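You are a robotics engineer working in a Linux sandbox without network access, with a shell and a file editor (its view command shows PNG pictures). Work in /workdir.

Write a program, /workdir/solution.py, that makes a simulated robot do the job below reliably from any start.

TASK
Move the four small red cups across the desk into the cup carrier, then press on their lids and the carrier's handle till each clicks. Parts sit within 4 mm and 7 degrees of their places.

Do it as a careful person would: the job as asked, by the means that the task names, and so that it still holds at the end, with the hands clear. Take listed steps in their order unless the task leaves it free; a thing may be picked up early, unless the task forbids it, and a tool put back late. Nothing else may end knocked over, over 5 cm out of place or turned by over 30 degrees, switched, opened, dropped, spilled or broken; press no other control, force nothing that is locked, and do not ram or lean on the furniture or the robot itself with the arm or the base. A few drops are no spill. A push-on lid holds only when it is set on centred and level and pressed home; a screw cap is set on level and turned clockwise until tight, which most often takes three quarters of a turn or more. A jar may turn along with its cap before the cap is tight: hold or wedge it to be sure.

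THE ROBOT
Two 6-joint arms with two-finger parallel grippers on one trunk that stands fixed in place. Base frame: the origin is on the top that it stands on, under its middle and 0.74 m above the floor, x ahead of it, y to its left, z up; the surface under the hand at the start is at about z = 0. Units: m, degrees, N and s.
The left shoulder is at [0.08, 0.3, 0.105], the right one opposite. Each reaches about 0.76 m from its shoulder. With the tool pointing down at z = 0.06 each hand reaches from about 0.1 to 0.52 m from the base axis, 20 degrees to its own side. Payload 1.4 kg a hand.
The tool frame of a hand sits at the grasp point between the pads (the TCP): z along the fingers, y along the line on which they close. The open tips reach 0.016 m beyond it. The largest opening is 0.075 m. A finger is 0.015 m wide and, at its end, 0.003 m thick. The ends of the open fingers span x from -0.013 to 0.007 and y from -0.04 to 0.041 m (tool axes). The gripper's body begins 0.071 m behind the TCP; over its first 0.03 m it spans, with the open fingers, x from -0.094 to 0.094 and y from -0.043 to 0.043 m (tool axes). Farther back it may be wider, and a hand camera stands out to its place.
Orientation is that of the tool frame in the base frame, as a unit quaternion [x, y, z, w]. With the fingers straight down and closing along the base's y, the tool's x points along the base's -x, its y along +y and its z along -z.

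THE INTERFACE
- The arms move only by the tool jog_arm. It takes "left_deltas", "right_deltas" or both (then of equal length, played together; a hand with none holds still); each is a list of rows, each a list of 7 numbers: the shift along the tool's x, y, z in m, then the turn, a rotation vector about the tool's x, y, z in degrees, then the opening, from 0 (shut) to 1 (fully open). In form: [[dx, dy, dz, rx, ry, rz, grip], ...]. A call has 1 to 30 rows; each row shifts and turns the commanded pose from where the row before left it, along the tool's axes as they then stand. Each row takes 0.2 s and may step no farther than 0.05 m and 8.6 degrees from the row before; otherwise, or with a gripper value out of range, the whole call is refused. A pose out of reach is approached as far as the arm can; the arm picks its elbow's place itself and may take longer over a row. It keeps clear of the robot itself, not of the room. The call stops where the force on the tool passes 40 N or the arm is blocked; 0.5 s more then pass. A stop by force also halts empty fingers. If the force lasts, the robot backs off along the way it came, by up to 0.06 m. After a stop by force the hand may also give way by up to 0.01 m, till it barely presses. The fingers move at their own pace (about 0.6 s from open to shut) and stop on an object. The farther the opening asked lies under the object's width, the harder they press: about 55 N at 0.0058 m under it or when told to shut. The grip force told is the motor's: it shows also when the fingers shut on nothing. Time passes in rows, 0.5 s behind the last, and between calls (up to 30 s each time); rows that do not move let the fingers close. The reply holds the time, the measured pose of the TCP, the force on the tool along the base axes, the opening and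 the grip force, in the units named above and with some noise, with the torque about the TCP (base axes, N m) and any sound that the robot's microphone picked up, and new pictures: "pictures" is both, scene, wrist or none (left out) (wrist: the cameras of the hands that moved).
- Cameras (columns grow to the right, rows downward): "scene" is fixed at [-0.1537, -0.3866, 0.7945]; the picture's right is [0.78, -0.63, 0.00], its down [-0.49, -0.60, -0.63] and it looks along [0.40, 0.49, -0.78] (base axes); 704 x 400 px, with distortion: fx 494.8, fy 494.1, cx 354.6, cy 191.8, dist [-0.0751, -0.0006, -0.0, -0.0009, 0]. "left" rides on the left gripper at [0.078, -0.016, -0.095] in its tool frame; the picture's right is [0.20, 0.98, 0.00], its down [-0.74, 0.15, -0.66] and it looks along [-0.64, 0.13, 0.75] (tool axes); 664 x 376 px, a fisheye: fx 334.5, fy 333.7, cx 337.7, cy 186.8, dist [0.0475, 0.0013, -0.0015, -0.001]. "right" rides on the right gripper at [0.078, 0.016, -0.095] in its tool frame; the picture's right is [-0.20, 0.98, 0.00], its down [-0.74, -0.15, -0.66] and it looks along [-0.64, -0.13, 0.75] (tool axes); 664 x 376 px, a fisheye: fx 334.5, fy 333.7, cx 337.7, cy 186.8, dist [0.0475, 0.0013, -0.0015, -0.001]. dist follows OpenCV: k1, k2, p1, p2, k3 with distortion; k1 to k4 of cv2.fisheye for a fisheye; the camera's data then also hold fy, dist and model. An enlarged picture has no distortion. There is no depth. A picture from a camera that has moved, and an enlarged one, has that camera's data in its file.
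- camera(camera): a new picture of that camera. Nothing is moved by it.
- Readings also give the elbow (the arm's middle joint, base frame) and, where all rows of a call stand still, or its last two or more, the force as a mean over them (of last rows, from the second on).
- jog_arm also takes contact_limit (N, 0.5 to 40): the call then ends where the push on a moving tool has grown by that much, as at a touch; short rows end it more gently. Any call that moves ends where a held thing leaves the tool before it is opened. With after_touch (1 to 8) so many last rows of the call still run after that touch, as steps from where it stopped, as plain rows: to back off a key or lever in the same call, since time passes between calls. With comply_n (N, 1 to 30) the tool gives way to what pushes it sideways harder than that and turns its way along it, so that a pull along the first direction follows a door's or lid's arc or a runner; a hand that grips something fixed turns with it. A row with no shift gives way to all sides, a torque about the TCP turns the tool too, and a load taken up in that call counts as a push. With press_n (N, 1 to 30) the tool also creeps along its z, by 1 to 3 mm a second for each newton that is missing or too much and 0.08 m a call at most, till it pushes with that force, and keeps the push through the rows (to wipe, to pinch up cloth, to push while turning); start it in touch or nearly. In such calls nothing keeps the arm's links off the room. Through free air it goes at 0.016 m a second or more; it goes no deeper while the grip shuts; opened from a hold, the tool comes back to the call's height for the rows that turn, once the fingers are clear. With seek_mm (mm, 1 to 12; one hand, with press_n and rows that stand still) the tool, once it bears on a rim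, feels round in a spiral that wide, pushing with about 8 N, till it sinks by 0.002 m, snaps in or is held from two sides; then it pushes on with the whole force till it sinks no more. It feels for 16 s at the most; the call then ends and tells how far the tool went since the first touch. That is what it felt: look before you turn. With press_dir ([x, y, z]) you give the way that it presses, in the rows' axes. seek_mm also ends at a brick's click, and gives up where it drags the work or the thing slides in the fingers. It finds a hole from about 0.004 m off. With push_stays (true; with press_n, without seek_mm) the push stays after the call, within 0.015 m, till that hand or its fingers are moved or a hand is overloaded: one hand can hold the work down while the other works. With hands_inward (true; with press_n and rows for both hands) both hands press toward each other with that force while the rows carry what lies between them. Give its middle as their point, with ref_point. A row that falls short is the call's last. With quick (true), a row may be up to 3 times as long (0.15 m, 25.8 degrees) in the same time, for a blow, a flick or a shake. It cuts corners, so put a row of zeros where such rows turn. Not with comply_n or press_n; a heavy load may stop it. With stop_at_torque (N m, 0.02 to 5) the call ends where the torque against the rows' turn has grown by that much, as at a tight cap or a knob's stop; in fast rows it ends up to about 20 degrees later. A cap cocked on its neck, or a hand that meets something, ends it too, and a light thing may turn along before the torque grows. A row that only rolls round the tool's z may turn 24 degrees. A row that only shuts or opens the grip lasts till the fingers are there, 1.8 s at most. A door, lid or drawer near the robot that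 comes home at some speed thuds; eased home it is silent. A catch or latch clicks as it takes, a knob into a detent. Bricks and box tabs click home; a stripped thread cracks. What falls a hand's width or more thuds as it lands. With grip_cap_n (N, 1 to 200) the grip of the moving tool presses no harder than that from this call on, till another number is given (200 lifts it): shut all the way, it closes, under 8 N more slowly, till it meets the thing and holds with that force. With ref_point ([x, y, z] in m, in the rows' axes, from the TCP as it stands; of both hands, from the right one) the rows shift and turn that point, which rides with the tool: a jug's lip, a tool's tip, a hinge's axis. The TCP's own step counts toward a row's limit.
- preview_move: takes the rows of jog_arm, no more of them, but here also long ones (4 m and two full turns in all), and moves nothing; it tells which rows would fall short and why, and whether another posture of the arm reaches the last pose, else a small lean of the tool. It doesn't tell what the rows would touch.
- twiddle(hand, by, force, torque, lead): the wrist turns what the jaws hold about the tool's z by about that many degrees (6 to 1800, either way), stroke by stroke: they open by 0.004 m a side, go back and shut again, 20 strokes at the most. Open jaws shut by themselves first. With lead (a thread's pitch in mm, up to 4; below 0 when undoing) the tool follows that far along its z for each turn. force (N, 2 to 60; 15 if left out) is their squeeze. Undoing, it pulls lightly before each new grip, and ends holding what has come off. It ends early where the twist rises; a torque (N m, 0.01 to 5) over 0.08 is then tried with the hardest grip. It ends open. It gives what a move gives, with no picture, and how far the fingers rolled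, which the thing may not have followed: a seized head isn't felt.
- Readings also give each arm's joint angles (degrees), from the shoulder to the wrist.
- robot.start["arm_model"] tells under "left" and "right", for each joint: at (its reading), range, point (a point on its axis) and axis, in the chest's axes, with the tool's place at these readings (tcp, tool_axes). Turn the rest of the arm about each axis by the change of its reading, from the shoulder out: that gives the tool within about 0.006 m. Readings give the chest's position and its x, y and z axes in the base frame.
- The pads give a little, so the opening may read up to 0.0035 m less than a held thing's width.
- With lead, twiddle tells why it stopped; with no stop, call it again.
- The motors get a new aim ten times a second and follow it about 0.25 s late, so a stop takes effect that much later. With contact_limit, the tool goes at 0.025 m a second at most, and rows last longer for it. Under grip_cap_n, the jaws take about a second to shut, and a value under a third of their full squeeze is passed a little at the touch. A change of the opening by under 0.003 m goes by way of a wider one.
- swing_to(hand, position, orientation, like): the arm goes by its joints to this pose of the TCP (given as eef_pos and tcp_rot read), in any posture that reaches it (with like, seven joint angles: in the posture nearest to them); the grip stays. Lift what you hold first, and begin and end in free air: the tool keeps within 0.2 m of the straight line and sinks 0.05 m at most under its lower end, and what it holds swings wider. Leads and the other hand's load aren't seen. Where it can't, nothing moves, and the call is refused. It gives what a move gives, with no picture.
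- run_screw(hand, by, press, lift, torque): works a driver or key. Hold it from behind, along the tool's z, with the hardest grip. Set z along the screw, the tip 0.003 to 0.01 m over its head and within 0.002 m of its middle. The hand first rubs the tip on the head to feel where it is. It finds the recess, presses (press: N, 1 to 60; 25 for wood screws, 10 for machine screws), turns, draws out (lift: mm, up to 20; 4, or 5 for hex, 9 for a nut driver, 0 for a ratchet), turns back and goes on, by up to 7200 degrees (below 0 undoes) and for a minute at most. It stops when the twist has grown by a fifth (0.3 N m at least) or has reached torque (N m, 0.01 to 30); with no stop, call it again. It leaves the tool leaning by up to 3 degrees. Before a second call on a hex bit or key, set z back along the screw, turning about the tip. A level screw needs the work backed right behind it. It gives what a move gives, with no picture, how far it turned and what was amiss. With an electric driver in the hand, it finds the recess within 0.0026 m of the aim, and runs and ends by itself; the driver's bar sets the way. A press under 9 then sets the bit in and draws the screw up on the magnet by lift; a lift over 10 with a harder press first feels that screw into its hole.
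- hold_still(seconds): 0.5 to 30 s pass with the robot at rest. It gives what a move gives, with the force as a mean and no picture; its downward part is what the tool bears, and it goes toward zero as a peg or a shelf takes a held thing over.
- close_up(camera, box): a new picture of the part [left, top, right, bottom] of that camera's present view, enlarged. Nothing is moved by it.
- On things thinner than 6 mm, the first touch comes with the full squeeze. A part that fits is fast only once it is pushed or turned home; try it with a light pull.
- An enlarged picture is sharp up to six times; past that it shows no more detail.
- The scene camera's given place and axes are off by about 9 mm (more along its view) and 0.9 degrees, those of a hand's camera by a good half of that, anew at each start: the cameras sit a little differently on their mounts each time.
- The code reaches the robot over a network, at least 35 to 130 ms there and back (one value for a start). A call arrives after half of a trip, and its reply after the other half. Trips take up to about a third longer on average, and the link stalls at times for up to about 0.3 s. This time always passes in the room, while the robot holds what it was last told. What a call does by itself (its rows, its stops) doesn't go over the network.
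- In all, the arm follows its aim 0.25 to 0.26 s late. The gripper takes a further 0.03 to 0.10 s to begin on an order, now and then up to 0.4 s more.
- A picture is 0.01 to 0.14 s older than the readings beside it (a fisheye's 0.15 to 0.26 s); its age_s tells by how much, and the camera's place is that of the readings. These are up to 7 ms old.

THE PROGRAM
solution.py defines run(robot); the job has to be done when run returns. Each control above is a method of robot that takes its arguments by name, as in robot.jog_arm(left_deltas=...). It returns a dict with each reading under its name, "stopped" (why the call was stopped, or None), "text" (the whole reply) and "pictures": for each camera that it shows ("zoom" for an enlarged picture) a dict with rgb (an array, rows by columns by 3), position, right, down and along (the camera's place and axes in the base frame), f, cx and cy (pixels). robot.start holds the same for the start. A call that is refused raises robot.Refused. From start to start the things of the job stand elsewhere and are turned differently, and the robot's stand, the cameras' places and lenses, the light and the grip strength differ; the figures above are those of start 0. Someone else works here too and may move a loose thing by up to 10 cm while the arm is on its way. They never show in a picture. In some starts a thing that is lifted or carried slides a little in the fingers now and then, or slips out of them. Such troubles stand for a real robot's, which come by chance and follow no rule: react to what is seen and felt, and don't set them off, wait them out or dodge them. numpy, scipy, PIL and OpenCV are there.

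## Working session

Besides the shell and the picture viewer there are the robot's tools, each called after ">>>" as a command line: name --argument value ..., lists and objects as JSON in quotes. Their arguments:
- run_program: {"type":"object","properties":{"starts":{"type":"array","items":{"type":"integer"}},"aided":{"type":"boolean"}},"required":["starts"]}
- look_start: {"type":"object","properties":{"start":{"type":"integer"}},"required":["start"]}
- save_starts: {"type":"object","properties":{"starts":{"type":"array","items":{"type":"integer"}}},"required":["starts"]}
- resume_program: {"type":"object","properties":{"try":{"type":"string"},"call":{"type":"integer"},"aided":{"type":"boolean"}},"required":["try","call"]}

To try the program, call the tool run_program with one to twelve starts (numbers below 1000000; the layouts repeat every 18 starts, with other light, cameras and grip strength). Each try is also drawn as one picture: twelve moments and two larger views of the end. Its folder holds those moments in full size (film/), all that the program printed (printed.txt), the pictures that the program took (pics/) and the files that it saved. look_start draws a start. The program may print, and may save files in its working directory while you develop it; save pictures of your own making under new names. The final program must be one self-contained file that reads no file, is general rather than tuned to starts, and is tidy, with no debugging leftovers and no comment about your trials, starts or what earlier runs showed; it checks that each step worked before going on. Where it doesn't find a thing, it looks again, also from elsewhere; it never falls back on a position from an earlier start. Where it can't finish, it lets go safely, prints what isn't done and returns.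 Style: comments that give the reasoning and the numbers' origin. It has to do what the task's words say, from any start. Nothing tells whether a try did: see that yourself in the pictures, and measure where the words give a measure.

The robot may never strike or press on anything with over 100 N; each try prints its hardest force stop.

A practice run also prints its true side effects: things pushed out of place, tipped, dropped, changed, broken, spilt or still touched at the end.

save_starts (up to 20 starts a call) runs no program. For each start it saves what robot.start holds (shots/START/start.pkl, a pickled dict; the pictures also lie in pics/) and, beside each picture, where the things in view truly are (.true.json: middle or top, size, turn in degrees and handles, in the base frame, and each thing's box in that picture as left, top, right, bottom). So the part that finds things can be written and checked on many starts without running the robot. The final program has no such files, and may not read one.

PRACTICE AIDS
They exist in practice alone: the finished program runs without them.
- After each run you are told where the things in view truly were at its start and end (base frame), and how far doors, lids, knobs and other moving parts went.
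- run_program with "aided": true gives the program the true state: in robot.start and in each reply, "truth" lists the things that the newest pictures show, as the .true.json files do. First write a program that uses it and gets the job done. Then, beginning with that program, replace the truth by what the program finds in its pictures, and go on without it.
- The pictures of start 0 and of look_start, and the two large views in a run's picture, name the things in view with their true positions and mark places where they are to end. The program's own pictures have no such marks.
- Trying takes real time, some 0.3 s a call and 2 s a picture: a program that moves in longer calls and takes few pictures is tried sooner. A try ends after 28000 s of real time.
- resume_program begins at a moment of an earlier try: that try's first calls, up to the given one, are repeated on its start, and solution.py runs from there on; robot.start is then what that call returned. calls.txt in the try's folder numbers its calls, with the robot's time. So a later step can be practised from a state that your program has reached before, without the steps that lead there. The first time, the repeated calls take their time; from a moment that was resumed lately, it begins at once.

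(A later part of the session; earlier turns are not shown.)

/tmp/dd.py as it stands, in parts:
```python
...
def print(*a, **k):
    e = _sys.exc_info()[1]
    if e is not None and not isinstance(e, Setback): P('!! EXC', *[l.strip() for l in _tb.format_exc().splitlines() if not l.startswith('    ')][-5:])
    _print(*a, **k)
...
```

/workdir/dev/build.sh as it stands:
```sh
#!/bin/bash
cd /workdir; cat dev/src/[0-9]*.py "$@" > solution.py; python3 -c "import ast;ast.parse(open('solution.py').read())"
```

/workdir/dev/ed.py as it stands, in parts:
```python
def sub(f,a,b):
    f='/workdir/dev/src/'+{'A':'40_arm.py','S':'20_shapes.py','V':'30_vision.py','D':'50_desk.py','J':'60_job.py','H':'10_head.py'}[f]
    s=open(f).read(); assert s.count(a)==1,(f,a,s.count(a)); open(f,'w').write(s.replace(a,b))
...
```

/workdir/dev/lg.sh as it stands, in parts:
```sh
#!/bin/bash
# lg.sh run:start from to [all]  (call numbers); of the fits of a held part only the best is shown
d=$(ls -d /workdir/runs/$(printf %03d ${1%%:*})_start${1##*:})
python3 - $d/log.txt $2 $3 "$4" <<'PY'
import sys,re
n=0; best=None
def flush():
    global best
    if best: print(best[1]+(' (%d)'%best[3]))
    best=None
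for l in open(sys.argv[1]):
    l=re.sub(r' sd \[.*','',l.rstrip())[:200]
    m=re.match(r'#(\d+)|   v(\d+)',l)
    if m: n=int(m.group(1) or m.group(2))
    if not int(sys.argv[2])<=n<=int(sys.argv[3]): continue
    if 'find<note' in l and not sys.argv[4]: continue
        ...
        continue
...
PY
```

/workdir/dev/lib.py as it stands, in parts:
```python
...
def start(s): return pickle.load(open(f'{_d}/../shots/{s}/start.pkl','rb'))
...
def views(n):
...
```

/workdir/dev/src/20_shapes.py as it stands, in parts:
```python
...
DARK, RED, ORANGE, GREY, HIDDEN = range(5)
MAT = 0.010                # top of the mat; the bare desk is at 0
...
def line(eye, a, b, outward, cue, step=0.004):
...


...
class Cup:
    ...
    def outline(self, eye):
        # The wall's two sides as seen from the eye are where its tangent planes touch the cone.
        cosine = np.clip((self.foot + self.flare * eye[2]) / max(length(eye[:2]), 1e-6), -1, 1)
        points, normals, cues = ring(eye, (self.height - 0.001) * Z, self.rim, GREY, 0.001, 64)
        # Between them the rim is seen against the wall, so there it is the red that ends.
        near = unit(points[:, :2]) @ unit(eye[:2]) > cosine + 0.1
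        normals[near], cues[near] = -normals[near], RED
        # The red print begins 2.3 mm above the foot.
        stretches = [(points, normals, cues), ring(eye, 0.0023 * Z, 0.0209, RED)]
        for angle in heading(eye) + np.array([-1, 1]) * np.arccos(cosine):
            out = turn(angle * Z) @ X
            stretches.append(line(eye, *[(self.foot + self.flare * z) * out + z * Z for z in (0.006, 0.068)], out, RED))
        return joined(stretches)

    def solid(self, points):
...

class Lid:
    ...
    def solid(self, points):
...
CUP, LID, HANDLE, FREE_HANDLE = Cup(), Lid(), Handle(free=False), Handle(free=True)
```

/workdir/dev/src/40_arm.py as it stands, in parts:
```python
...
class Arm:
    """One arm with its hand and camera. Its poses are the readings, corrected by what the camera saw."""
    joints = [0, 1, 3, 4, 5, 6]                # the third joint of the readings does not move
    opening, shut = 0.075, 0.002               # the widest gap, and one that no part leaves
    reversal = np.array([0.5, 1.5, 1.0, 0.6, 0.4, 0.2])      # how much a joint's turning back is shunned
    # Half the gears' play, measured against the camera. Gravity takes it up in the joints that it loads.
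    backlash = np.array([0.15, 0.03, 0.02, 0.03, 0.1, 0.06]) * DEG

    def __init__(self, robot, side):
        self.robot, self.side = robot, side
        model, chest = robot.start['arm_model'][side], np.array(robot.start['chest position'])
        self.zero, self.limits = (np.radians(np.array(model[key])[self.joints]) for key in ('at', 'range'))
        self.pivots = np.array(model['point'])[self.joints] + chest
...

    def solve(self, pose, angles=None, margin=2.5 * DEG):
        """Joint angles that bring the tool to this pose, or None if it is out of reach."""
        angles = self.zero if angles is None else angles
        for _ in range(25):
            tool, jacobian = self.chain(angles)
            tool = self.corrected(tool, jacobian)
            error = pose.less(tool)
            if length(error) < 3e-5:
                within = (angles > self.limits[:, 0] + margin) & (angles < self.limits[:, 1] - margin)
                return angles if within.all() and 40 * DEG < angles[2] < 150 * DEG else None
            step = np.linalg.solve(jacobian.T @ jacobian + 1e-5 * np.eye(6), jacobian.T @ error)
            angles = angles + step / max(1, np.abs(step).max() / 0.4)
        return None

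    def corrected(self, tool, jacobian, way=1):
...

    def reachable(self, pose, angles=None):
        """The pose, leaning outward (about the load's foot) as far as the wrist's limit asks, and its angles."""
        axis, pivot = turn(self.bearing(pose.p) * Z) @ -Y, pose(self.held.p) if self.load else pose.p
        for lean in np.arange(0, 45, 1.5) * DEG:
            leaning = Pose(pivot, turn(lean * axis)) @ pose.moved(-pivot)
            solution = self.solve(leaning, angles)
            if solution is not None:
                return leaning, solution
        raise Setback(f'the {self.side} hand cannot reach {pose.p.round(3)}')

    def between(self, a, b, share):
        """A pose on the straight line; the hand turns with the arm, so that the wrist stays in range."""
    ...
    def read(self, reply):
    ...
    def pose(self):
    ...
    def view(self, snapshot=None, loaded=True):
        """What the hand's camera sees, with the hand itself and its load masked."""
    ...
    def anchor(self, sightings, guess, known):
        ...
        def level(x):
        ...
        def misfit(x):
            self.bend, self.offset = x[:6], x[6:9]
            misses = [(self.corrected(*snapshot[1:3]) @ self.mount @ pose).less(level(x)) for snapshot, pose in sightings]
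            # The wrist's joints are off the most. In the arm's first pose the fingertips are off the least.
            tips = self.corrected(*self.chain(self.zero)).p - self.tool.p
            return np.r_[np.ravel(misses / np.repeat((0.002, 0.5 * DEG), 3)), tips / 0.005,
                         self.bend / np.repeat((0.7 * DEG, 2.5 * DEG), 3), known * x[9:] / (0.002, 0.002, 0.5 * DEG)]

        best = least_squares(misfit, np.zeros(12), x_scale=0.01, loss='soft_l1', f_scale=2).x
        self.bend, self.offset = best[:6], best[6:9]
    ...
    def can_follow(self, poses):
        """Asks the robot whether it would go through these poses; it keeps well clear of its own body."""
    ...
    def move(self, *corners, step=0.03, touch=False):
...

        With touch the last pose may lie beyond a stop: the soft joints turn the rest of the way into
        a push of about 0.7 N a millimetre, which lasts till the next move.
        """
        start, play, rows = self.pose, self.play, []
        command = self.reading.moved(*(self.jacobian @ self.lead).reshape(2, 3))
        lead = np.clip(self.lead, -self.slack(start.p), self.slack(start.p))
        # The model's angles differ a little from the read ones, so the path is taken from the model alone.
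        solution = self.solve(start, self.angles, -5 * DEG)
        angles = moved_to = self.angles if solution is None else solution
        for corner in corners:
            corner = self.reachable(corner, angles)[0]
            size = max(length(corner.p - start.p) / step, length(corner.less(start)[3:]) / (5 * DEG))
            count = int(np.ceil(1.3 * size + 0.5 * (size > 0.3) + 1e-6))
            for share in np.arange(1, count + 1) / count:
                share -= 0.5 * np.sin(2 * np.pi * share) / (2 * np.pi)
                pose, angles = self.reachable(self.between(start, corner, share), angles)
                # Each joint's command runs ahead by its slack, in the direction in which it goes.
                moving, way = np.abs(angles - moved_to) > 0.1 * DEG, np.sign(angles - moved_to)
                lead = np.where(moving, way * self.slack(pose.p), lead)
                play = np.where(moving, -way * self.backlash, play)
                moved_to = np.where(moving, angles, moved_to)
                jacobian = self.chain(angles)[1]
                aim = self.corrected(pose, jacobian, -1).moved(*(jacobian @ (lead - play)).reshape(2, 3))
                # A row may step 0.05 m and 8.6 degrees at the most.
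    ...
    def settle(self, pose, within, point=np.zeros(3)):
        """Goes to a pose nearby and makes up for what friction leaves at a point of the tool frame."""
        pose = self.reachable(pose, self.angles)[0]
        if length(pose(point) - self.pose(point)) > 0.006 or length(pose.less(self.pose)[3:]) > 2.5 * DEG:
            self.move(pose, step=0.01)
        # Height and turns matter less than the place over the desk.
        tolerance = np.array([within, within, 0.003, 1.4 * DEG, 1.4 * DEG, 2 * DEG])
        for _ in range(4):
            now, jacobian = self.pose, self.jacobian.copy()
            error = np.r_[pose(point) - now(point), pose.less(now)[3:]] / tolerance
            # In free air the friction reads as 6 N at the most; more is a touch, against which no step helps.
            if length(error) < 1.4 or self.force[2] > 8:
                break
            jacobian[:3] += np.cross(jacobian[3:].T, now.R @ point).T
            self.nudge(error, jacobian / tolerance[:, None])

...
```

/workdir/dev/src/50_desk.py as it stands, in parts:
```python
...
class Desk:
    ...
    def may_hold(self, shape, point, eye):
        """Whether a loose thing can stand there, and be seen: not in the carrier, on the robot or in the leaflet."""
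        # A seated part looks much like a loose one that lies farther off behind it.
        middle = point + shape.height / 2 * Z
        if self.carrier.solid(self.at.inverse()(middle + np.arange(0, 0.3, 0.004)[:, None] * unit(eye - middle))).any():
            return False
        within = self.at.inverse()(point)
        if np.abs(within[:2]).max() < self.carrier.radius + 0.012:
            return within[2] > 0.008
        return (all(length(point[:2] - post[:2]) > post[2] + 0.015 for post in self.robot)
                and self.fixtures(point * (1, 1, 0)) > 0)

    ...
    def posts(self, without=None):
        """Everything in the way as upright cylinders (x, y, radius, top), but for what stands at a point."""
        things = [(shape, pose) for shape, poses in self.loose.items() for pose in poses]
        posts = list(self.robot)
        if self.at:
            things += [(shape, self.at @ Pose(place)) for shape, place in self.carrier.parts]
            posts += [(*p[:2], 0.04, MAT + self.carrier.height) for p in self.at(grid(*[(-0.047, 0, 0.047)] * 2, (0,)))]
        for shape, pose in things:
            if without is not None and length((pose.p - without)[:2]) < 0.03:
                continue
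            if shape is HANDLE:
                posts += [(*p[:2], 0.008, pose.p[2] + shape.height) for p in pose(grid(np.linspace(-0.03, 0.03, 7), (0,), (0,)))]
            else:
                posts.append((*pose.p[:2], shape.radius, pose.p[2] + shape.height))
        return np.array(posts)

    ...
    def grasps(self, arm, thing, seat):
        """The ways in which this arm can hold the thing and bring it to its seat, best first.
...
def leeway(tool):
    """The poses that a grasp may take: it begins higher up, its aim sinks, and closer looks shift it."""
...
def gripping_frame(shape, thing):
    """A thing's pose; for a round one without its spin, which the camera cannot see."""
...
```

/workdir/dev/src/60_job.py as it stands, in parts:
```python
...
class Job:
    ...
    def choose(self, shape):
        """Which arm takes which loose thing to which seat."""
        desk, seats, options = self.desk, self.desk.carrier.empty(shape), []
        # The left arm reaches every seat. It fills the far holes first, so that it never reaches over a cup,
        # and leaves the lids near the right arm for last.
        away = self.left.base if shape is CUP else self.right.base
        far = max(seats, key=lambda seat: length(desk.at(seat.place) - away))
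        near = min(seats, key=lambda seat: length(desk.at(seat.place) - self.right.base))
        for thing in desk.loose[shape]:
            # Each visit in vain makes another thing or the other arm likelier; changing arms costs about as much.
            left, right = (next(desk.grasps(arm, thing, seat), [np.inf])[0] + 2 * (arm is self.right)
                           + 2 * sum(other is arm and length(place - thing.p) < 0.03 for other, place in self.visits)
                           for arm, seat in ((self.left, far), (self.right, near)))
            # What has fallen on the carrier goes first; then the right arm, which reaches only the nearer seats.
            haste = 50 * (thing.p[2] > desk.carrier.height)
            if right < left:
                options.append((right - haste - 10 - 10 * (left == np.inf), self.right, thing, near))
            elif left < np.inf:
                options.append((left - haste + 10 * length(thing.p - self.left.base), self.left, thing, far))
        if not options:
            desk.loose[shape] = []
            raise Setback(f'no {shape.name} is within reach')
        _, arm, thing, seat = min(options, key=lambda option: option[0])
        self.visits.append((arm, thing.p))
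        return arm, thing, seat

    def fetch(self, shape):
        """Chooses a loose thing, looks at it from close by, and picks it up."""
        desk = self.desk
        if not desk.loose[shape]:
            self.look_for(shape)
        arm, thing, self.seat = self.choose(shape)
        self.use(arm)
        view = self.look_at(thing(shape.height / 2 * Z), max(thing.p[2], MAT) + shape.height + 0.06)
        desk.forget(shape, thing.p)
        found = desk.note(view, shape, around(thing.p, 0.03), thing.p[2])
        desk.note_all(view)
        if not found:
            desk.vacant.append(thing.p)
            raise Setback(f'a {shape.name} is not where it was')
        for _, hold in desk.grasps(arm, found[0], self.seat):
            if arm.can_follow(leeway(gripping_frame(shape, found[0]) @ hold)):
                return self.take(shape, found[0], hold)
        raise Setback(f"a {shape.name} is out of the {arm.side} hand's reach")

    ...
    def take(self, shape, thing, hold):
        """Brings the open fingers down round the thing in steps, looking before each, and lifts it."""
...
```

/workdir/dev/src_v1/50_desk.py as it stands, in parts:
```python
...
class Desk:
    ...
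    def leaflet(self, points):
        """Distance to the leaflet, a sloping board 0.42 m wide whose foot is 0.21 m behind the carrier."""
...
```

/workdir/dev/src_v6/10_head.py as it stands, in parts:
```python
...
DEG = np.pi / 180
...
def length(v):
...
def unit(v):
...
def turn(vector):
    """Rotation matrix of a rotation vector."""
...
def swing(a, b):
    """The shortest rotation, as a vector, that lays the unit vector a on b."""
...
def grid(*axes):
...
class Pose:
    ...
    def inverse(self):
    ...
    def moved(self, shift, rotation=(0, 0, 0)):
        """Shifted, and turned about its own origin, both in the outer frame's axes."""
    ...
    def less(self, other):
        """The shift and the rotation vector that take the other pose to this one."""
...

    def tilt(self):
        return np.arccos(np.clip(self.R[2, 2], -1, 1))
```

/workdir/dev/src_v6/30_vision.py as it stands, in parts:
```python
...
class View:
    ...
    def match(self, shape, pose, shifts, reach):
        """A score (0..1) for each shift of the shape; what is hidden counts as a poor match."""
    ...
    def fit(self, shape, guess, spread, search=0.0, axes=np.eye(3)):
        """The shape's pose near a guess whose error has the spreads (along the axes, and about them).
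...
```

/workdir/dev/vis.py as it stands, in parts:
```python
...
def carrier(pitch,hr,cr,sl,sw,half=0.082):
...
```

```bash
cd /workdir/dev; cat lib.py; cat t31.py; cat ed.py; cat show.py
```

```text
import glob,os,pickle,json,time
_d=os.path.dirname(os.path.abspath(__file__))
exec(''.join(open(f).read() for f in sorted(glob.glob(_d+'/src/[0-9]*.py'))))
np.set_printoptions(precision=1,suppress=True,linewidth=200)
def png(f):
    d=json.load(open(f[:-4]+'.json')); d['rgb']=cv2.imread(f)[...,::-1].copy(); return d
def start(s): return pickle.load(open(f'{_d}/../shots/{s}/start.pkl','rb'))
def truth(s,name):
    T={}
    for c in ['scene','left','right']:
        for t in json.load(open(f'{_d}/../shots/{s}/pics/000_{c}.true.json'))['things']: T[(t['name'],tuple(t['centre']))]=t
    return [t for t in T.values() if name in t['name']]
def overlay(view,items,k=2):
    im=cv2.resize(view.rgb[...,::-1],None,fx=k,fy=k,interpolation=cv2.INTER_CUBIC).clip(0,255)
    im=(255*(im/255.)**0.65).astype(np.uint8)
    h=cv2.resize(view.cues[...,HIDDEN].astype(np.uint8),None,fx=k,fy=k,interpolation=cv2.INTER_NEAREST)
    cv2.drawContours(im,cv2.findContours(h,cv2.RETR_LIST,cv2.CHAIN_APPROX_SIMPLE)[0],-1,(255,0,255),1)
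    for shape,pose in items:
        P,N,C=view.outline(shape,pose); off,sc,found,shown=view.edges(P,N,C,2)
        for u,o,f,s in zip(view.pixels(P),off,found,shown):
            if s and np.abs(u).max()<1e4: cv2.circle(im,tuple(int(v) for v in ((u+0.5)*k-0.5)*8),9,(0,255,0) if f and abs(o)<1 else (0,255,255),-1,cv2.LINE_AA,3)
    return im
def rundir(n): n=str(n).split(":")+["*"]; return glob.glob(f"{_d}/../runs/{int(n[0]):03d}_start{n[1]}")[0]
def views(n):
    out={}
    for v in pickle.load(open(rundir(n)+'/views.pkl','rb')):
        if v['n'] in out:
            out[v['n']].fits+=[(f[0],Pose(f[1],f[2]),Pose(f[5],f[6])) for f in v['fits']]; continue
        V=View(dict(v['pic'],rgb=cv2.imdecode(v['jpg'],1)),Pose(v['p'],v['R'])); V.mask=np.unpackbits(v['hidden'])[:V.rgb[...,0].size].reshape(V.rgb.shape[:2])
        V.fits=[(f[0],Pose(f[1],f[2]),Pose(f[5],f[6])) for f in v['fits']]; out[v['n']]=V
    return out
def calls(n): return pickle.load(open(rundir(n)+'/calls.pkl','rb'))
class Rob:
    def __init__(s,n): s.start=dict(calls(n)[0],pictures=start(0)['pictures'])
from lib import *
class R: start=start(11)
J=Job(R); d=J.desk; a=J.left
d.at=Pose((.325,.045,MAT),turn(np.pi/2*Z)); d.home=d.at.p
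out=unit(np.array([.465,.045,0])-a.base)
for dr in (-0.01,0,0.01,0.02,0.03,0.04):
    thing=Pose(np.array([.465,.045,.012])+dr*out,turn(np.pi/2*Z)); row=[]
    for pitch in range(5,46,5):
        for yaw in (0,np.pi):
            tool=thing@pinch(HANDLE,yaw,pitch*DEG)
            if abs((heading(-tool.R[:,0])-a.bearing(tool.p))/DEG+58)>30: continue
            q=a.zero
            tool=tool.moved(0.03*Z)
            for _ in range(60):
                t,j=a.chain(q); e=tool.less(t); st=np.linalg.solve(j.T@j+1e-5*np.eye(6),j.T@e); q=q+st/max(1,np.abs(st).max()/0.4)
            row.append('%d:%.0f/%.0f'%(pitch,q[2]/DEG,q[3]/DEG))
    print(dr,len(list(d.grasps(a,thing,d.carrier.seats[-1]))),*row)
def sub(f,a,b):
    f='/workdir/dev/src/'+{'A':'40_arm.py','S':'20_shapes.py','V':'30_vision.py','D':'50_desk.py','J':'60_job.py','H':'10_head.py'}[f]
    s=open(f).read(); assert s.count(a)==1,(f,a,s.count(a)); open(f,'w').write(s.replace(a,b))
def cut(f,a,b,new):
    """replace from the start of a up to the start of b"""
    f='/workdir/dev/src/'+{'A':'40_arm.py','S':'20_shapes.py','V':'30_vision.py','D':'50_desk.py','J':'60_job.py','H':'10_head.py'}[f]
    s=open(f).read(); assert s.count(a)==1,(f,a,s.count(a)); i=s.index(a); j=s.index(b,i+1); open(f,'w').write(s[:i]+new+s[j:])
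# usage: show.py run scale cols n n n ...   (n = call number; optional crop n:x0,y0,x1,y1)
import sys,pickle,glob,cv2,numpy as np
run=glob.glob("/workdir/runs/%03d_start%s"%(int(sys.argv[1].split(":")[0]),(sys.argv[1].split(":")+["*"])[1]))[0]; k=float(sys.argv[2]); cols=int(sys.argv[3]); D=pickle.load(open(run+'/views.pkl','rb')); ims=[]
for a in sys.argv[4:]:
    raw=a.endswith('r'); n,*c=a.rstrip('r').split(':'); vs=[v for v in D if v['n']==int(n)]
    for v in vs[:1] if raw else vs:
        im=cv2.imdecode(v['jpg'],1)[...,::-1]; h,w=im.shape[:2]; x0,y0,x1,y1=map(int,c[0].split(',')) if c else (0,0,w,h); z=k*min(664/(x1-x0),376/(y1-y0))
        im=cv2.resize(im[y0:y1,x0:x1],None,fx=z,fy=z,interpolation=cv2.INTER_CUBIC); im=(255*(im/255.)**0.65).astype(np.uint8)
        for f in ([] if raw else v['fits']):
            for u,g in zip(f[3],f[4]):
                cv2.circle(im,tuple(int(t) for t in ((u-(x0,y0)+0.5)*z-0.5)*8),8,(0,255,0) if g else (0,255,255),-1,cv2.LINE_AA,3)
        o=np.zeros((int(376*k)+2,int(664*k)+2,3),np.uint8); o[:im.shape[0],:im.shape[1]]=im; cv2.putText(o,n,(4,16),0,0.6,(255,0,255),2); ims.append(o)
while len(ims)%cols: ims.append(np.zeros_like(ims[0]))
cv2.imwrite('/workdir/dev/a.png',np.vstack([np.hstack(ims[i:i+cols]) for i in range(0,len(ims),cols)]))
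```

```bash
cd /workdir/dev; cat > t32.py <<'E'
from lib import *
import re,sys
def tl(p): return swing(Z,p.R[:,2])[:2]/DEG
for run in sys.argv[1:]:
  for d in sorted(glob.glob(f'../runs/{int(run):03d}_start*')):
    st=d.split('start')[1]; L=open(d+'/log.txt').read().split('\n')
    fl=[(int(re.match(r'   v(\d+)',l).group(1))) for l in L if 'follow<take lid' in l]
    groups=[]
    for n in fl:
        if groups and n-groups[-1][-1]<8: groups[-1].append(n)
        else: groups.append([n])
    V=views(f'{run}:{st}')
    for g in groups:
        fin=V[g[-1]].fits[-1][1]
        n=max(k for k in V if k<g[0]); v=V[n]; v.cues[...,HIDDEN]=v.mask
        c=[f[1] for f in v.fits if f[0]=='Lid' and length(f[1].p-fin.p)<0.02]
        if not c: continue
        c=c[0]
        t=time.time()
        gs=[c.moved(0*Z,r) for r in 0.14*np.array([0*X,X,-X,Y,-Y])]
        fs=[v.fit(LID,q,(0.005,0.005,0.005,0.1,0.1,0.1),0.004) for q in gs]
        b=max(fs,key=lambda f:f.merit)
        e0,e1,e2=(length(tl(q)-tl(fin)) for q in (c,fs[0],b))
        if length(tl(fin))>3 or max(e0,e2)>2: print(f'{run}:{st}',n,fin.p*1e3,'fin',tl(fin),'was',tl(c),'again',tl(fs[0]),'best',tl(b),'merit %.2f %.2f'%(fs[0].merit,b.merit),'dp',(c.p-fin.p)*1e3,(b.p-fin.p)*1e3,'%.2fs'%(time.time()-t))
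E
python3 t32.py 29 26
```

```text
29:101 217 [ 192.2 -197.     6.2] fin [ -0.4 -10.1] was [ -0.1 -10.8] again [ -0.3 -11.3] best [ -0.3 -11.3] merit 0.78 0.78 dp [ 0.5  2.9 -1. ] [ 0.5  2.9 -1.1] 0.28s
29:102 195 [ 197.5 -131.2    8.9] fin [ -0.6 -11.6] was [ -1.  -10.9] again [ -1.  -11.1] best [ -1.  -10.7] merit 0.80 0.80 dp [-1.1 -1.2 -2. ] [-1.1 -1.2 -1.9] 0.26s
29:108 182 [ 144.4 -166.5    6.3] fin [  0.2 -11.7] was [-1.7 -9.2] again [ -2.1 -10.2] best [ -1.  -10.7] merit 0.75 0.79 dp [-0.9  0.2 -0.6] [-0.8  0.3 -0.9] 0.25s
29:119 212 [ 193.  -195.6    6.9] fin [ -0.2 -10.6] was [-0.2 -1.8] again [-0.1 -2. ] best [ -0.5 -10.5] merit 0.56 0.78 dp [-0.   0.8  0.2] [-0.2  0.7 -1.3] 0.25s
29:119 284 [ 191.1 -198.9   12.8] fin [ -1.5 -10.5] was [-1.3 -9.9] again [ -1.3 -10.1] best [ -1.3 -10.1] merit 0.77 0.77 dp [-1.2  0.2 -1.4] [-1.2  0.2 -1.4] 0.26s
29:124 262 [ 24.3 118.6   2.3] fin [-0.   0.8] was [0.7 1.3] again [0.7 1.5] best [-5.2  1.1] merit 0.79 0.80 dp [-0.7  0.7 -0.5] [-0.8  1.3 -1. ] 0.26s
29:126 179 [ 141.6 -166.7    6.2] fin [ -0.2 -12. ] was [-4.7 -4.6] again [-5.2 -5.7] best [ 0.3 -8.2] merit 0.70 0.77 dp [ 1.8 -0.7 -1.2] [ 1.7 -1.1 -2. ] 0.25s
29:126 193 [ 144.6 -168.1    6.7] fin [  0.5 -11.4] was [-2.  -8.3] again [-2.4 -9.7] best [-3.5 -9.5] merit 0.77 0.77 dp [-1.5  0.5 -0.8] [-1.5  0.5 -0.7] 0.25s
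29:126 208 [ 144.3 -168.     6.2] fin [  0.7 -11.5] was [-2.9 -8.2] again [-3.2 -9.5] best [-1.9 -9.5] merit 0.74 0.75 dp [-0.8 -0.1 -0.4] [-0.9 -0.2 -0.5] 0.26s
29:87 186 [195.1 -22.4   9.2] fin [ -0.1 -10.5] was [ -0.7 -10.7] again [ -0.6 -10.9] best [ -0.6 -10.9] merit 0.79 0.79 dp [-1.7 -2.4 -0.3] [-1.7 -2.4 -0.3] 0.27s
29:90 169 [ 144.8 -166.     6.8] fin [  0.  -11.4] was [-4.7 -2. ] again [-5.2 -2.4] best [ 1.7 -5.6] merit 0.68 0.74 dp [ 0.5  0.4 -3.3] [-0.1 -0.3 -3.5] 0.25s
29:90 192 [ 142.4 -164.5    6.5] fin [  0.2 -11.9] was [-3.2 -4.8] again [-3.8 -6. ] best [ 0.8 -8.5] merit 0.62 0.77 dp [ 2.  -0.7 -1. ] [ 1.9 -1.  -1.8] 0.26s
29:90 208 [ 144.7 -166.8    6.5] fin [ -0.2 -11.3] was [-4.1 -6.3] again [-4.5 -7.3] best [-0.4 -9.4] merit 0.68 0.74 dp [-0.2  1.1 -1.2] [-0.2  0.8 -2. ] 0.26s
26:83 201 [ 191.8 -194.7    7.3] fin [-0.3 -9.6] was [-0.8  0.7] again [-1.2  0.8] best [-0.8 -9.1] merit 0.51 0.74 dp [-0.6 -0.6  0.2] [-1.  -0.8 -1.5] 0.39s
26:83 236 [ 193.2 -197.4   11. ] fin [ -1.2 -10.7] was [ -1.4 -10.1] again [ -1.4 -10.3] best [ -1.8 -10.3] merit 0.76 0.77 dp [-1.5 -2.9 -1. ] [-1.4 -3.1 -1.2] 0.25s
```

```bash
cd /workdir/dev; cp -r src src_v7; python3 - <<'E'
from ed import *
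sub('A','''    def solve(self, pose, angles=None, margin=2.5 * DEG):
        """Joint angles that bring the tool to this pose, or None if it is out of reach."""
''','''    def solve(self, pose, angles=None, margin=2.5 * DEG, fold=150 * DEG):
        """Joint angles that bring the tool to this pose with the elbow bent by fold at the most, or None."""
''')
sub('A','''40 * DEG < angles[2] < 150 * DEG else None''','''40 * DEG < angles[2] < fold else None''')
sub('A','''    def reachable(self, pose, angles=None):''','''    def reachable(self, pose, angles=None, **limits):''')
sub('A','''            solution = self.solve(leaning, angles)
''','''            solution = self.solve(leaning, angles, **limits)
''')
sub('A','''        solution = self.solve(start, self.angles, -5 * DEG)''','''        solution = self.solve(start, self.angles, -5 * DEG, np.pi)''')
sub('A','''            corner = self.reachable(corner, angles)[0]''','''            corner = self.reachable(corner, angles, fold=self.folded)[0]''')
sub('A','''self.reachable(self.between(start, corner, share), angles)''','''self.reachable(self.between(start, corner, share), angles, fold=self.folded)''')
sub('A','''        pose = self.reachable(pose, self.angles)[0]
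        if length(pose(point)''','''        pose = self.reachable(pose, self.angles, fold=self.folded)[0]
        if length(pose(point)''')
sub('A','''    reversal = np''','''    folded = 157 * DEG                         # the elbow's limit in a move; plans keep 7 degrees in hand
    reversal = np''')
sub('J','''        for _, hold in desk.grasps(arm, found[0], self.seat):
            if arm.can_follow(leeway(gripping_frame(shape, found[0]) @ hold)):
                return self.take(shape, found[0], hold)
''','''        # A lid that lies aslant is often fitted as a level one, so the fit is begun from slants as well.
        slants = LID.lean * np.array([0 * X, X, -X, Y, -Y]) if shape is LID else ()
        fits = [view.fit(LID, found[0].moved(0, slant), [0.005] * 3 + [0.1] * 3, 0.004) for slant in slants]
        thing = max(fits, key=lambda fit: fit.merit + 0.02 * (fit is fits[0]), default=found[0])
        for _, hold in desk.grasps(arm, thing, self.seat):
            if arm.can_follow(leeway(gripping_frame(shape, thing) @ hold)):
                return self.take(shape, thing, hold)
''')
E
grep -n "range" ../runs/029_start90/log.txt | head -3; python3 - <<'E'
import sys; sys.path.insert(0,'/workdir/dev')
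from lib import *
print(start(0)['arm_model']['right']['range'])
E
./lg.sh 29:92 38 62
```

```text
[[-148.0, 173.0], [-88.0, 118.0], [0.0, 0.0], [2.0, 175.0], [-88.0, 88.0], [2.0, 178.0], [-118.0, 118.0]]
#38 81.4 l nudge<settle n4 [364.8,45.1,118.4] F [-1.8,1.0,0.7] gap 51.2 4N  e 2.1 2.2 went [-0.0,-0.0,0.0,-0.0,0.0,-0.0]
#39 82.7 l nudge<settle n4 [365.5,44.7,118.4] F [-2.3,1.2,1.5] gap 51.2 5N  e 2.1 2.2 went [-0.0,0.1,-0.1,-0.1,0.0,-0.0]
   v40 inspect<align held0.930 [371.6,48.5,51.7] d [-0.0,0.0,0.0] tilt [-0.1,0.7] yaw -39.0 sup 0.96/0.74 seen 0.68 (1)
   v40 track<align carrier [327.3,91.6,11.4] d [-0.6,0.6,0.1] tilt [-0.5,0.4] yaw 90.2 sup 1.00/0.81 seen 0.26
#41 84.5 l move<lower n5 [365.1,44.9,115.8] F [3.4,-4.3,5.2] gap 51.2 4N  err [0.5,0.1,9.3] rot [-0.5,-0.7,-0.0] off [-0.6,-1.3,33.8]
   v42 inspect<lower held0.930 [373.6,47.1,49.0] d [0.8,-0.3,0.1] tilt [-1.3,-1.0] yaw -38.9 sup 0.95/0.69 seen 0.61 (1)
   v42 track<lower carrier [327.8,91.5,12.0] d [0.5,-0.1,0.6] tilt [-0.6,0.4] yaw 90.2 sup 1.00/0.83 seen 0.27
!! the cup did not go home put<work
#43 86.2 l recover<persist n4 [365.2,44.9,115.8] F [4.3,-5.2,5.8] gap 51.2 5N
#44 87.7 l move<recover n5 [365.2,44.8,136.8] F [-7.6,5.3,-4.5] gap 51.2 4N  err [-0.0,-0.0,-8.9] rot [0.5,0.6,0.0]
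   v45 track<recover carrier [327.1,92.0,11.6] d [-0.7,0.6,-0.4] tilt [-0.7,0.4] yaw 90.1 sup 1.00/0.84 seen 0.21
#46 88.9 l move<go n2 [362.9,45.5,140.0] F [-7.3,5.2,-4.1] gap 51.2 4N  err [-1.2,0.4,-0.5] rot [-0.3,-0.1,-0.1]
   v47 inspect<align held0.930 [369.7,48.5,73.2] d [0.1,-0.0,0.0] tilt [-0.9,0.2] yaw -39.0 sup 0.95/0.67 seen 0.69 (1)
   v47 track<align carrier [326.9,92.2,11.1] d [-0.2,0.2,-0.6] tilt [-0.6,0.5] yaw 90.1 sup 1.00/0.83 seen 0.23
#48 90.7 l move<settle n4 [364.1,46.0,123.5] F [-1.0,-0.9,2.3] gap 51.2 4N  err [-0.3,0.3,1.0] rot [0.0,0.0,-0.3] off [0.3,0.4,42.5]
   v49 inspect<align held0.930 [370.5,49.2,57.2] d [-0.0,0.0,0.0] tilt [-0.7,0.4] yaw -39.1 sup 0.94/0.74 seen 0.69 (1)
   v49 track<align carrier [327.6,91.7,11.8] d [0.7,-0.5,0.7] tilt [-0.6,0.5] yaw 90.1 sup 0.98/0.82 seen 0.26
#50 92.9 l move<lower n7 [365.8,44.6,108.4] F [-0.7,-0.3,3.4] gap 51.2 4N  err [0.8,-0.4,2.3] rot [-0.2,-0.2,-0.0] off [-0.7,-1.0,26.8]
   v51 inspect<lower held0.930 [372.4,47.6,42.2] d [-0.1,0.0,0.0] tilt [-0.8,0.3] yaw -39.1 sup 0.96/0.69 seen 0.60 (1)
   v51 track<lower carrier [327.8,91.6,11.6] d [0.2,-0.1,-0.1] tilt [-0.5,0.4] yaw 90.2 sup 1.00/0.79 seen 0.25
#52 94.9 l move<lower n6 [364.8,47.4,83.9] F [0.0,-1.3,2.7] gap 51.2 5N  err [-0.4,2.3,-0.4] rot [0.1,0.3,-0.0] off [2.4,0.6,2.6]
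   v53 inspect<lower held0.930 [371.0,50.6,17.4] d [-0.0,-0.0,0.1] tilt [-0.6,0.5] yaw -39.0 sup 0.96/0.67 seen 0.55 (1)
   v53 track<lower carrier [328.1,91.6,11.2] d [0.3,-0.0,-0.5] tilt [-0.3,0.4] yaw 90.4 sup 0.98/0.78 seen 0.25
#54 96.5 l fingers<let_go n3 [364.6,47.9,82.7] F [-0.4,-1.2,3.2] gap 64.2 0N
#55 98.3 l move<let_go n6 [363.3,49.7,127.8] F [-6.9,3.9,-4.3] gap 64.2 0N  err [-1.6,1.8,-2.2] rot [0.5,0.5,-0.1]
#56 100.1 l fingers<let_go n3 [362.9,49.4,128.1] F [0.7,-0.9,0.4] gap 75.0 0N
   v57 track<put carrier [327.6,92.0,11.9] d [-0.6,0.4,0.8] tilt [-0.6,0.5] yaw 90.2 sup 0.94/0.67 seen 0.50
   v57 sits<put cup [370.8,49.3,15.8] d [-0.0,0.2,0.2] tilt [-0.5,0.4] yaw 90.2 sup 0.71/0.55 seen 0.95
#58 106.8 l move<go n13 [303.9,249.5,147.8] F [5.4,-2.9,3.0] gap 75.0 0N  err [-0.3,-1.3,0.9] rot [-0.2,-0.1,0.2]
#60 preview_move every row is in reach
#61 110.4 l move<go n5 [330.0,244.8,132.3] F [5.4,-2.0,3.1] gap 75.0 0N  err [-1.4,0.4,1.0] rot [0.0,-0.4,-0.0]
   v62 follow<take cup [337.8,245.0,11.0] d [2.4,-0.3,0.1] tilt [-0.1,0.1] yaw 0.0 sup 0.92/0.75 seen 0.91
```

```bash
cd /workdir/dev; ./build.sh; awk 'length>116{print FILENAME": "FNR": "length}' src/*; awk 'length>110' src/* | wc -l; awk 'length>100' src/* | wc -l; python3 - <<'E'
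import ast,collections
s=open('/workdir/solution.py').read(); t=ast.parse(s)
# unused names check
defs=collections.Counter(); uses=collections.Counter()
for n in ast.walk(t):
    if isinstance(n,(ast.FunctionDef,ast.ClassDef)): defs[n.name]+=1
    if isinstance(n,ast.Name): (defs if isinstance(n.ctx,ast.Store) else uses)[n.id]+=1
    if isinstance(n,ast.Attribute): (defs if isinstance(n.ctx,ast.Store) else uses)[n.attr]+=1
    if isinstance(n,ast.arg): defs[n.arg]+=1
print([d for d in defs if not uses[d]])
for f in ast.walk(t):
    if isinstance(f,ast.FunctionDef):
        st={n.id for n in ast.walk(f) if isinstance(n,ast.Name) and isinstance(n.ctx,ast.Store)}|{a.arg for a in f.args.args}
        ld={n.id for n in ast.walk(f) if isinstance(n,ast.Name) and isinstance(n.ctx,ast.Load)}
        if st-ld-{'_','self'}: print(f.name,st-ld-{'_','self'})
E
```

```text
src/20_shapes.py: 67: 120
src/40_arm.py: 137: 122
src/40_arm.py: 141: 117
src/50_desk.py: 25: 117
src/50_desk.py: 28: 120
src/50_desk.py: 67: 120
src/50_desk.py: 72: 129
src/60_job.py: 214: 117
33
157
['run', '__init__', '__call__', '__matmul__', 'tilt', '_']
```

```bash
cd /workdir/dev; python3 - <<'E'
from ed import *
sub('H','''

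    def tilt(self):
        return np.arccos(np.clip(self.R[2, 2], -1, 1))
''','''
''')
sub('S','''            out = turn(angle * Z) @ X
            stretches.append(line(eye, *[(self.foot + self.flare * z) * out + z * Z for z in (0.006, 0.068)], out, RED))
''','''            out = turn(angle * Z) @ X
            ends = [(self.foot + self.flare * z) * out + z * Z for z in (0.006, 0.068)]
            stretches.append(line(eye, *ends, out, RED))
''')
sub('A','''            misses = [(self.corrected(*snapshot[1:3]) @ self.mount @ pose).less(level(x)) for snapshot, pose in sightings]
''','''            misses = [(self.corrected(*snapshot[1:3]) @ self.mount @ pose).less(level(x))
                      for snapshot, pose in sightings]
''')
sub('A','''            return np.r_[np.ravel(misses / np.repeat((0.002, 0.5 * DEG), 3)), tips / 0.005,
                         self.bend / np.repeat((0.7 * DEG, 2.5 * DEG), 3), known * x[9:] / (0.002, 0.002, 0.5 * DEG)]
''','''            return np.r_[np.ravel(misses / np.repeat((0.002, 0.5 * DEG), 3)), tips / 0.005,
                         self.bend / np.repeat((0.7 * DEG, 2.5 * DEG), 3),
                         known * x[9:] / (0.002, 0.002, 0.5 * DEG)]
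''')
sub('D','''        """Whether a loose thing can stand there, and be seen: not in the carrier, on the robot or in the leaflet."""
''','''        """Whether a loose thing can stand there in sight: not in the carrier, the robot or the leaflet."""
''')
sub('D','''        if self.carrier.solid(self.at.inverse()(middle + np.arange(0, 0.3, 0.004)[:, None] * unit(eye - middle))).any():
''','''        sight = middle + np.arange(0, 0.3, 0.004)[:, None] * unit(eye - middle)
        if self.carrier.solid(self.at.inverse()(sight)).any():
''')
sub('D','''            posts += [(*p[:2], 0.04, MAT + self.carrier.height) for p in self.at(grid(*[(-0.047, 0, 0.047)] * 2, (0,)))]
''','''            plate = self.at(grid(*[(-0.047, 0, 0.047)] * 2, (0,)))
            posts += [(*p[:2], 0.04, MAT + self.carrier.height) for p in plate]
''')
sub('D','''                posts += [(*p[:2], 0.008, pose.p[2] + shape.height) for p in pose(grid(np.linspace(-0.03, 0.03, 7), (0,), (0,)))]
''','''                row = pose(grid(np.linspace(-0.03, 0.03, 7), (0,), (0,)))
                posts += [(*p[:2], 0.008, pose.p[2] + shape.height) for p in row]
''')
sub('J','''            # What has fallen on the carrier goes first; then the right arm, which reaches only the nearer seats.
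''','''            # What has fallen on the carrier goes first; then the right arm, which reaches only the near seats.
''')
E
awk 'length>112{print FILENAME": "FNR": "length": "$0}' src/*; tail -12 src/10_head.py
```

```text
src/20_shapes.py: 88: 113:         radius = np.interp(z, (0, 0.005, 0.0066, 0.0145, 0.0158), (0.0308, 0.0305, 0.0275, 0.0254, 0.0237), 0, 0)
src/20_shapes.py: 113: 114:                 stretches += [line(eye, side - reach + half * face, side + reach + half * face, sign * out + face,
src/20_shapes.py: 122: 116:                     stretches.append(line(eye, point - 0.8 * half * Y, point + 0.8 * half * Y, out, ORANGE, 0.0008))
src/30_vision.py: 134: 115:         for tile in grid(*(np.arange(low + 0.03, high + 0.03, 0.064) for low, high in (area[:2], area[2:])), (z,)):
src/40_arm.py: 66: 113:         """The pose, leaning outward (about the load's foot) as far as the wrist's limit asks, and its angles."""
src/40_arm.py: 122: 115:         fingers = View(picture, self.mount).fit(Fingers(snapshots[0][3]), Pose(), [0.005] * 3 + [0.006] * 3, 0.013)
src/40_arm.py: 208: 116:                 parts = int(max(length(aim.p - command.p) / 0.048, length(aim.less(command)[3:]) / (8.3 * DEG))) + 1
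src/40_arm.py: 229: 116:             cost = length(error - jacobian @ step) ** 2 + 0.15 * used.sum() + self.reversal @ (step * self.lead < 0)
src/40_arm.py: 234: 115:         ahead = np.where(back, slack - 0.12 * DEG, np.maximum(slack, way * was + 0.06 * DEG * (way * was > slack)))
src/50_desk.py: 56: 116:         known = sum(all(length((pose.p - place)[:2]) > 0.02 for place in self.vacant) for pose in self.loose[shape])
src/50_desk.py: 97: 115:                     corners = [arm.reachable(pose.moved((top - pose.p[2]) * Z), arm.angles)[0] for pose in corners]
src/60_job.py: 165: 115:         return (seen.support > 0.45 and length(seen.p - place.p) < 0.004 and length(seen.less(place)[3:]) < 7 * DEG
src/60_job.py: 212: 114:             # Each visit in vain makes another thing or the other arm likelier; changing arms costs about as much.
src/60_job.py: 214: 117:                            + 2 * sum(other is arm and length(place - thing.p) < 0.03 for other, place in self.visits)
src/60_job.py: 345: 116:                 options.append((abs(aside) / 30 - 1000 * min(self.desk.clearance(tool(cloud), place), 0.012), tool))
src/60_job.py: 379: 114:         # A cup that is caught slides in the fingers at 3 N, which is lost in the friction: only the camera tells.
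    def inverse(self):
        return Pose(-self.p @ self.R, self.R.T)

    def moved(self, shift, rotation=(0, 0, 0)):
        """Shifted, and turned about its own origin, both in the outer frame's axes."""
        return Pose(self.p + shift, turn(rotation) @ self.R)

    def less(self, other):
        """The shift and the rotation vector that take the other pose to this one."""
        return np.r_[self.p - other.p, turn_vector(self.R @ other.R.T)]
```

```bash
cd /workdir/dev; ./build.sh dev/debug.py
```

```text
(no output)
```

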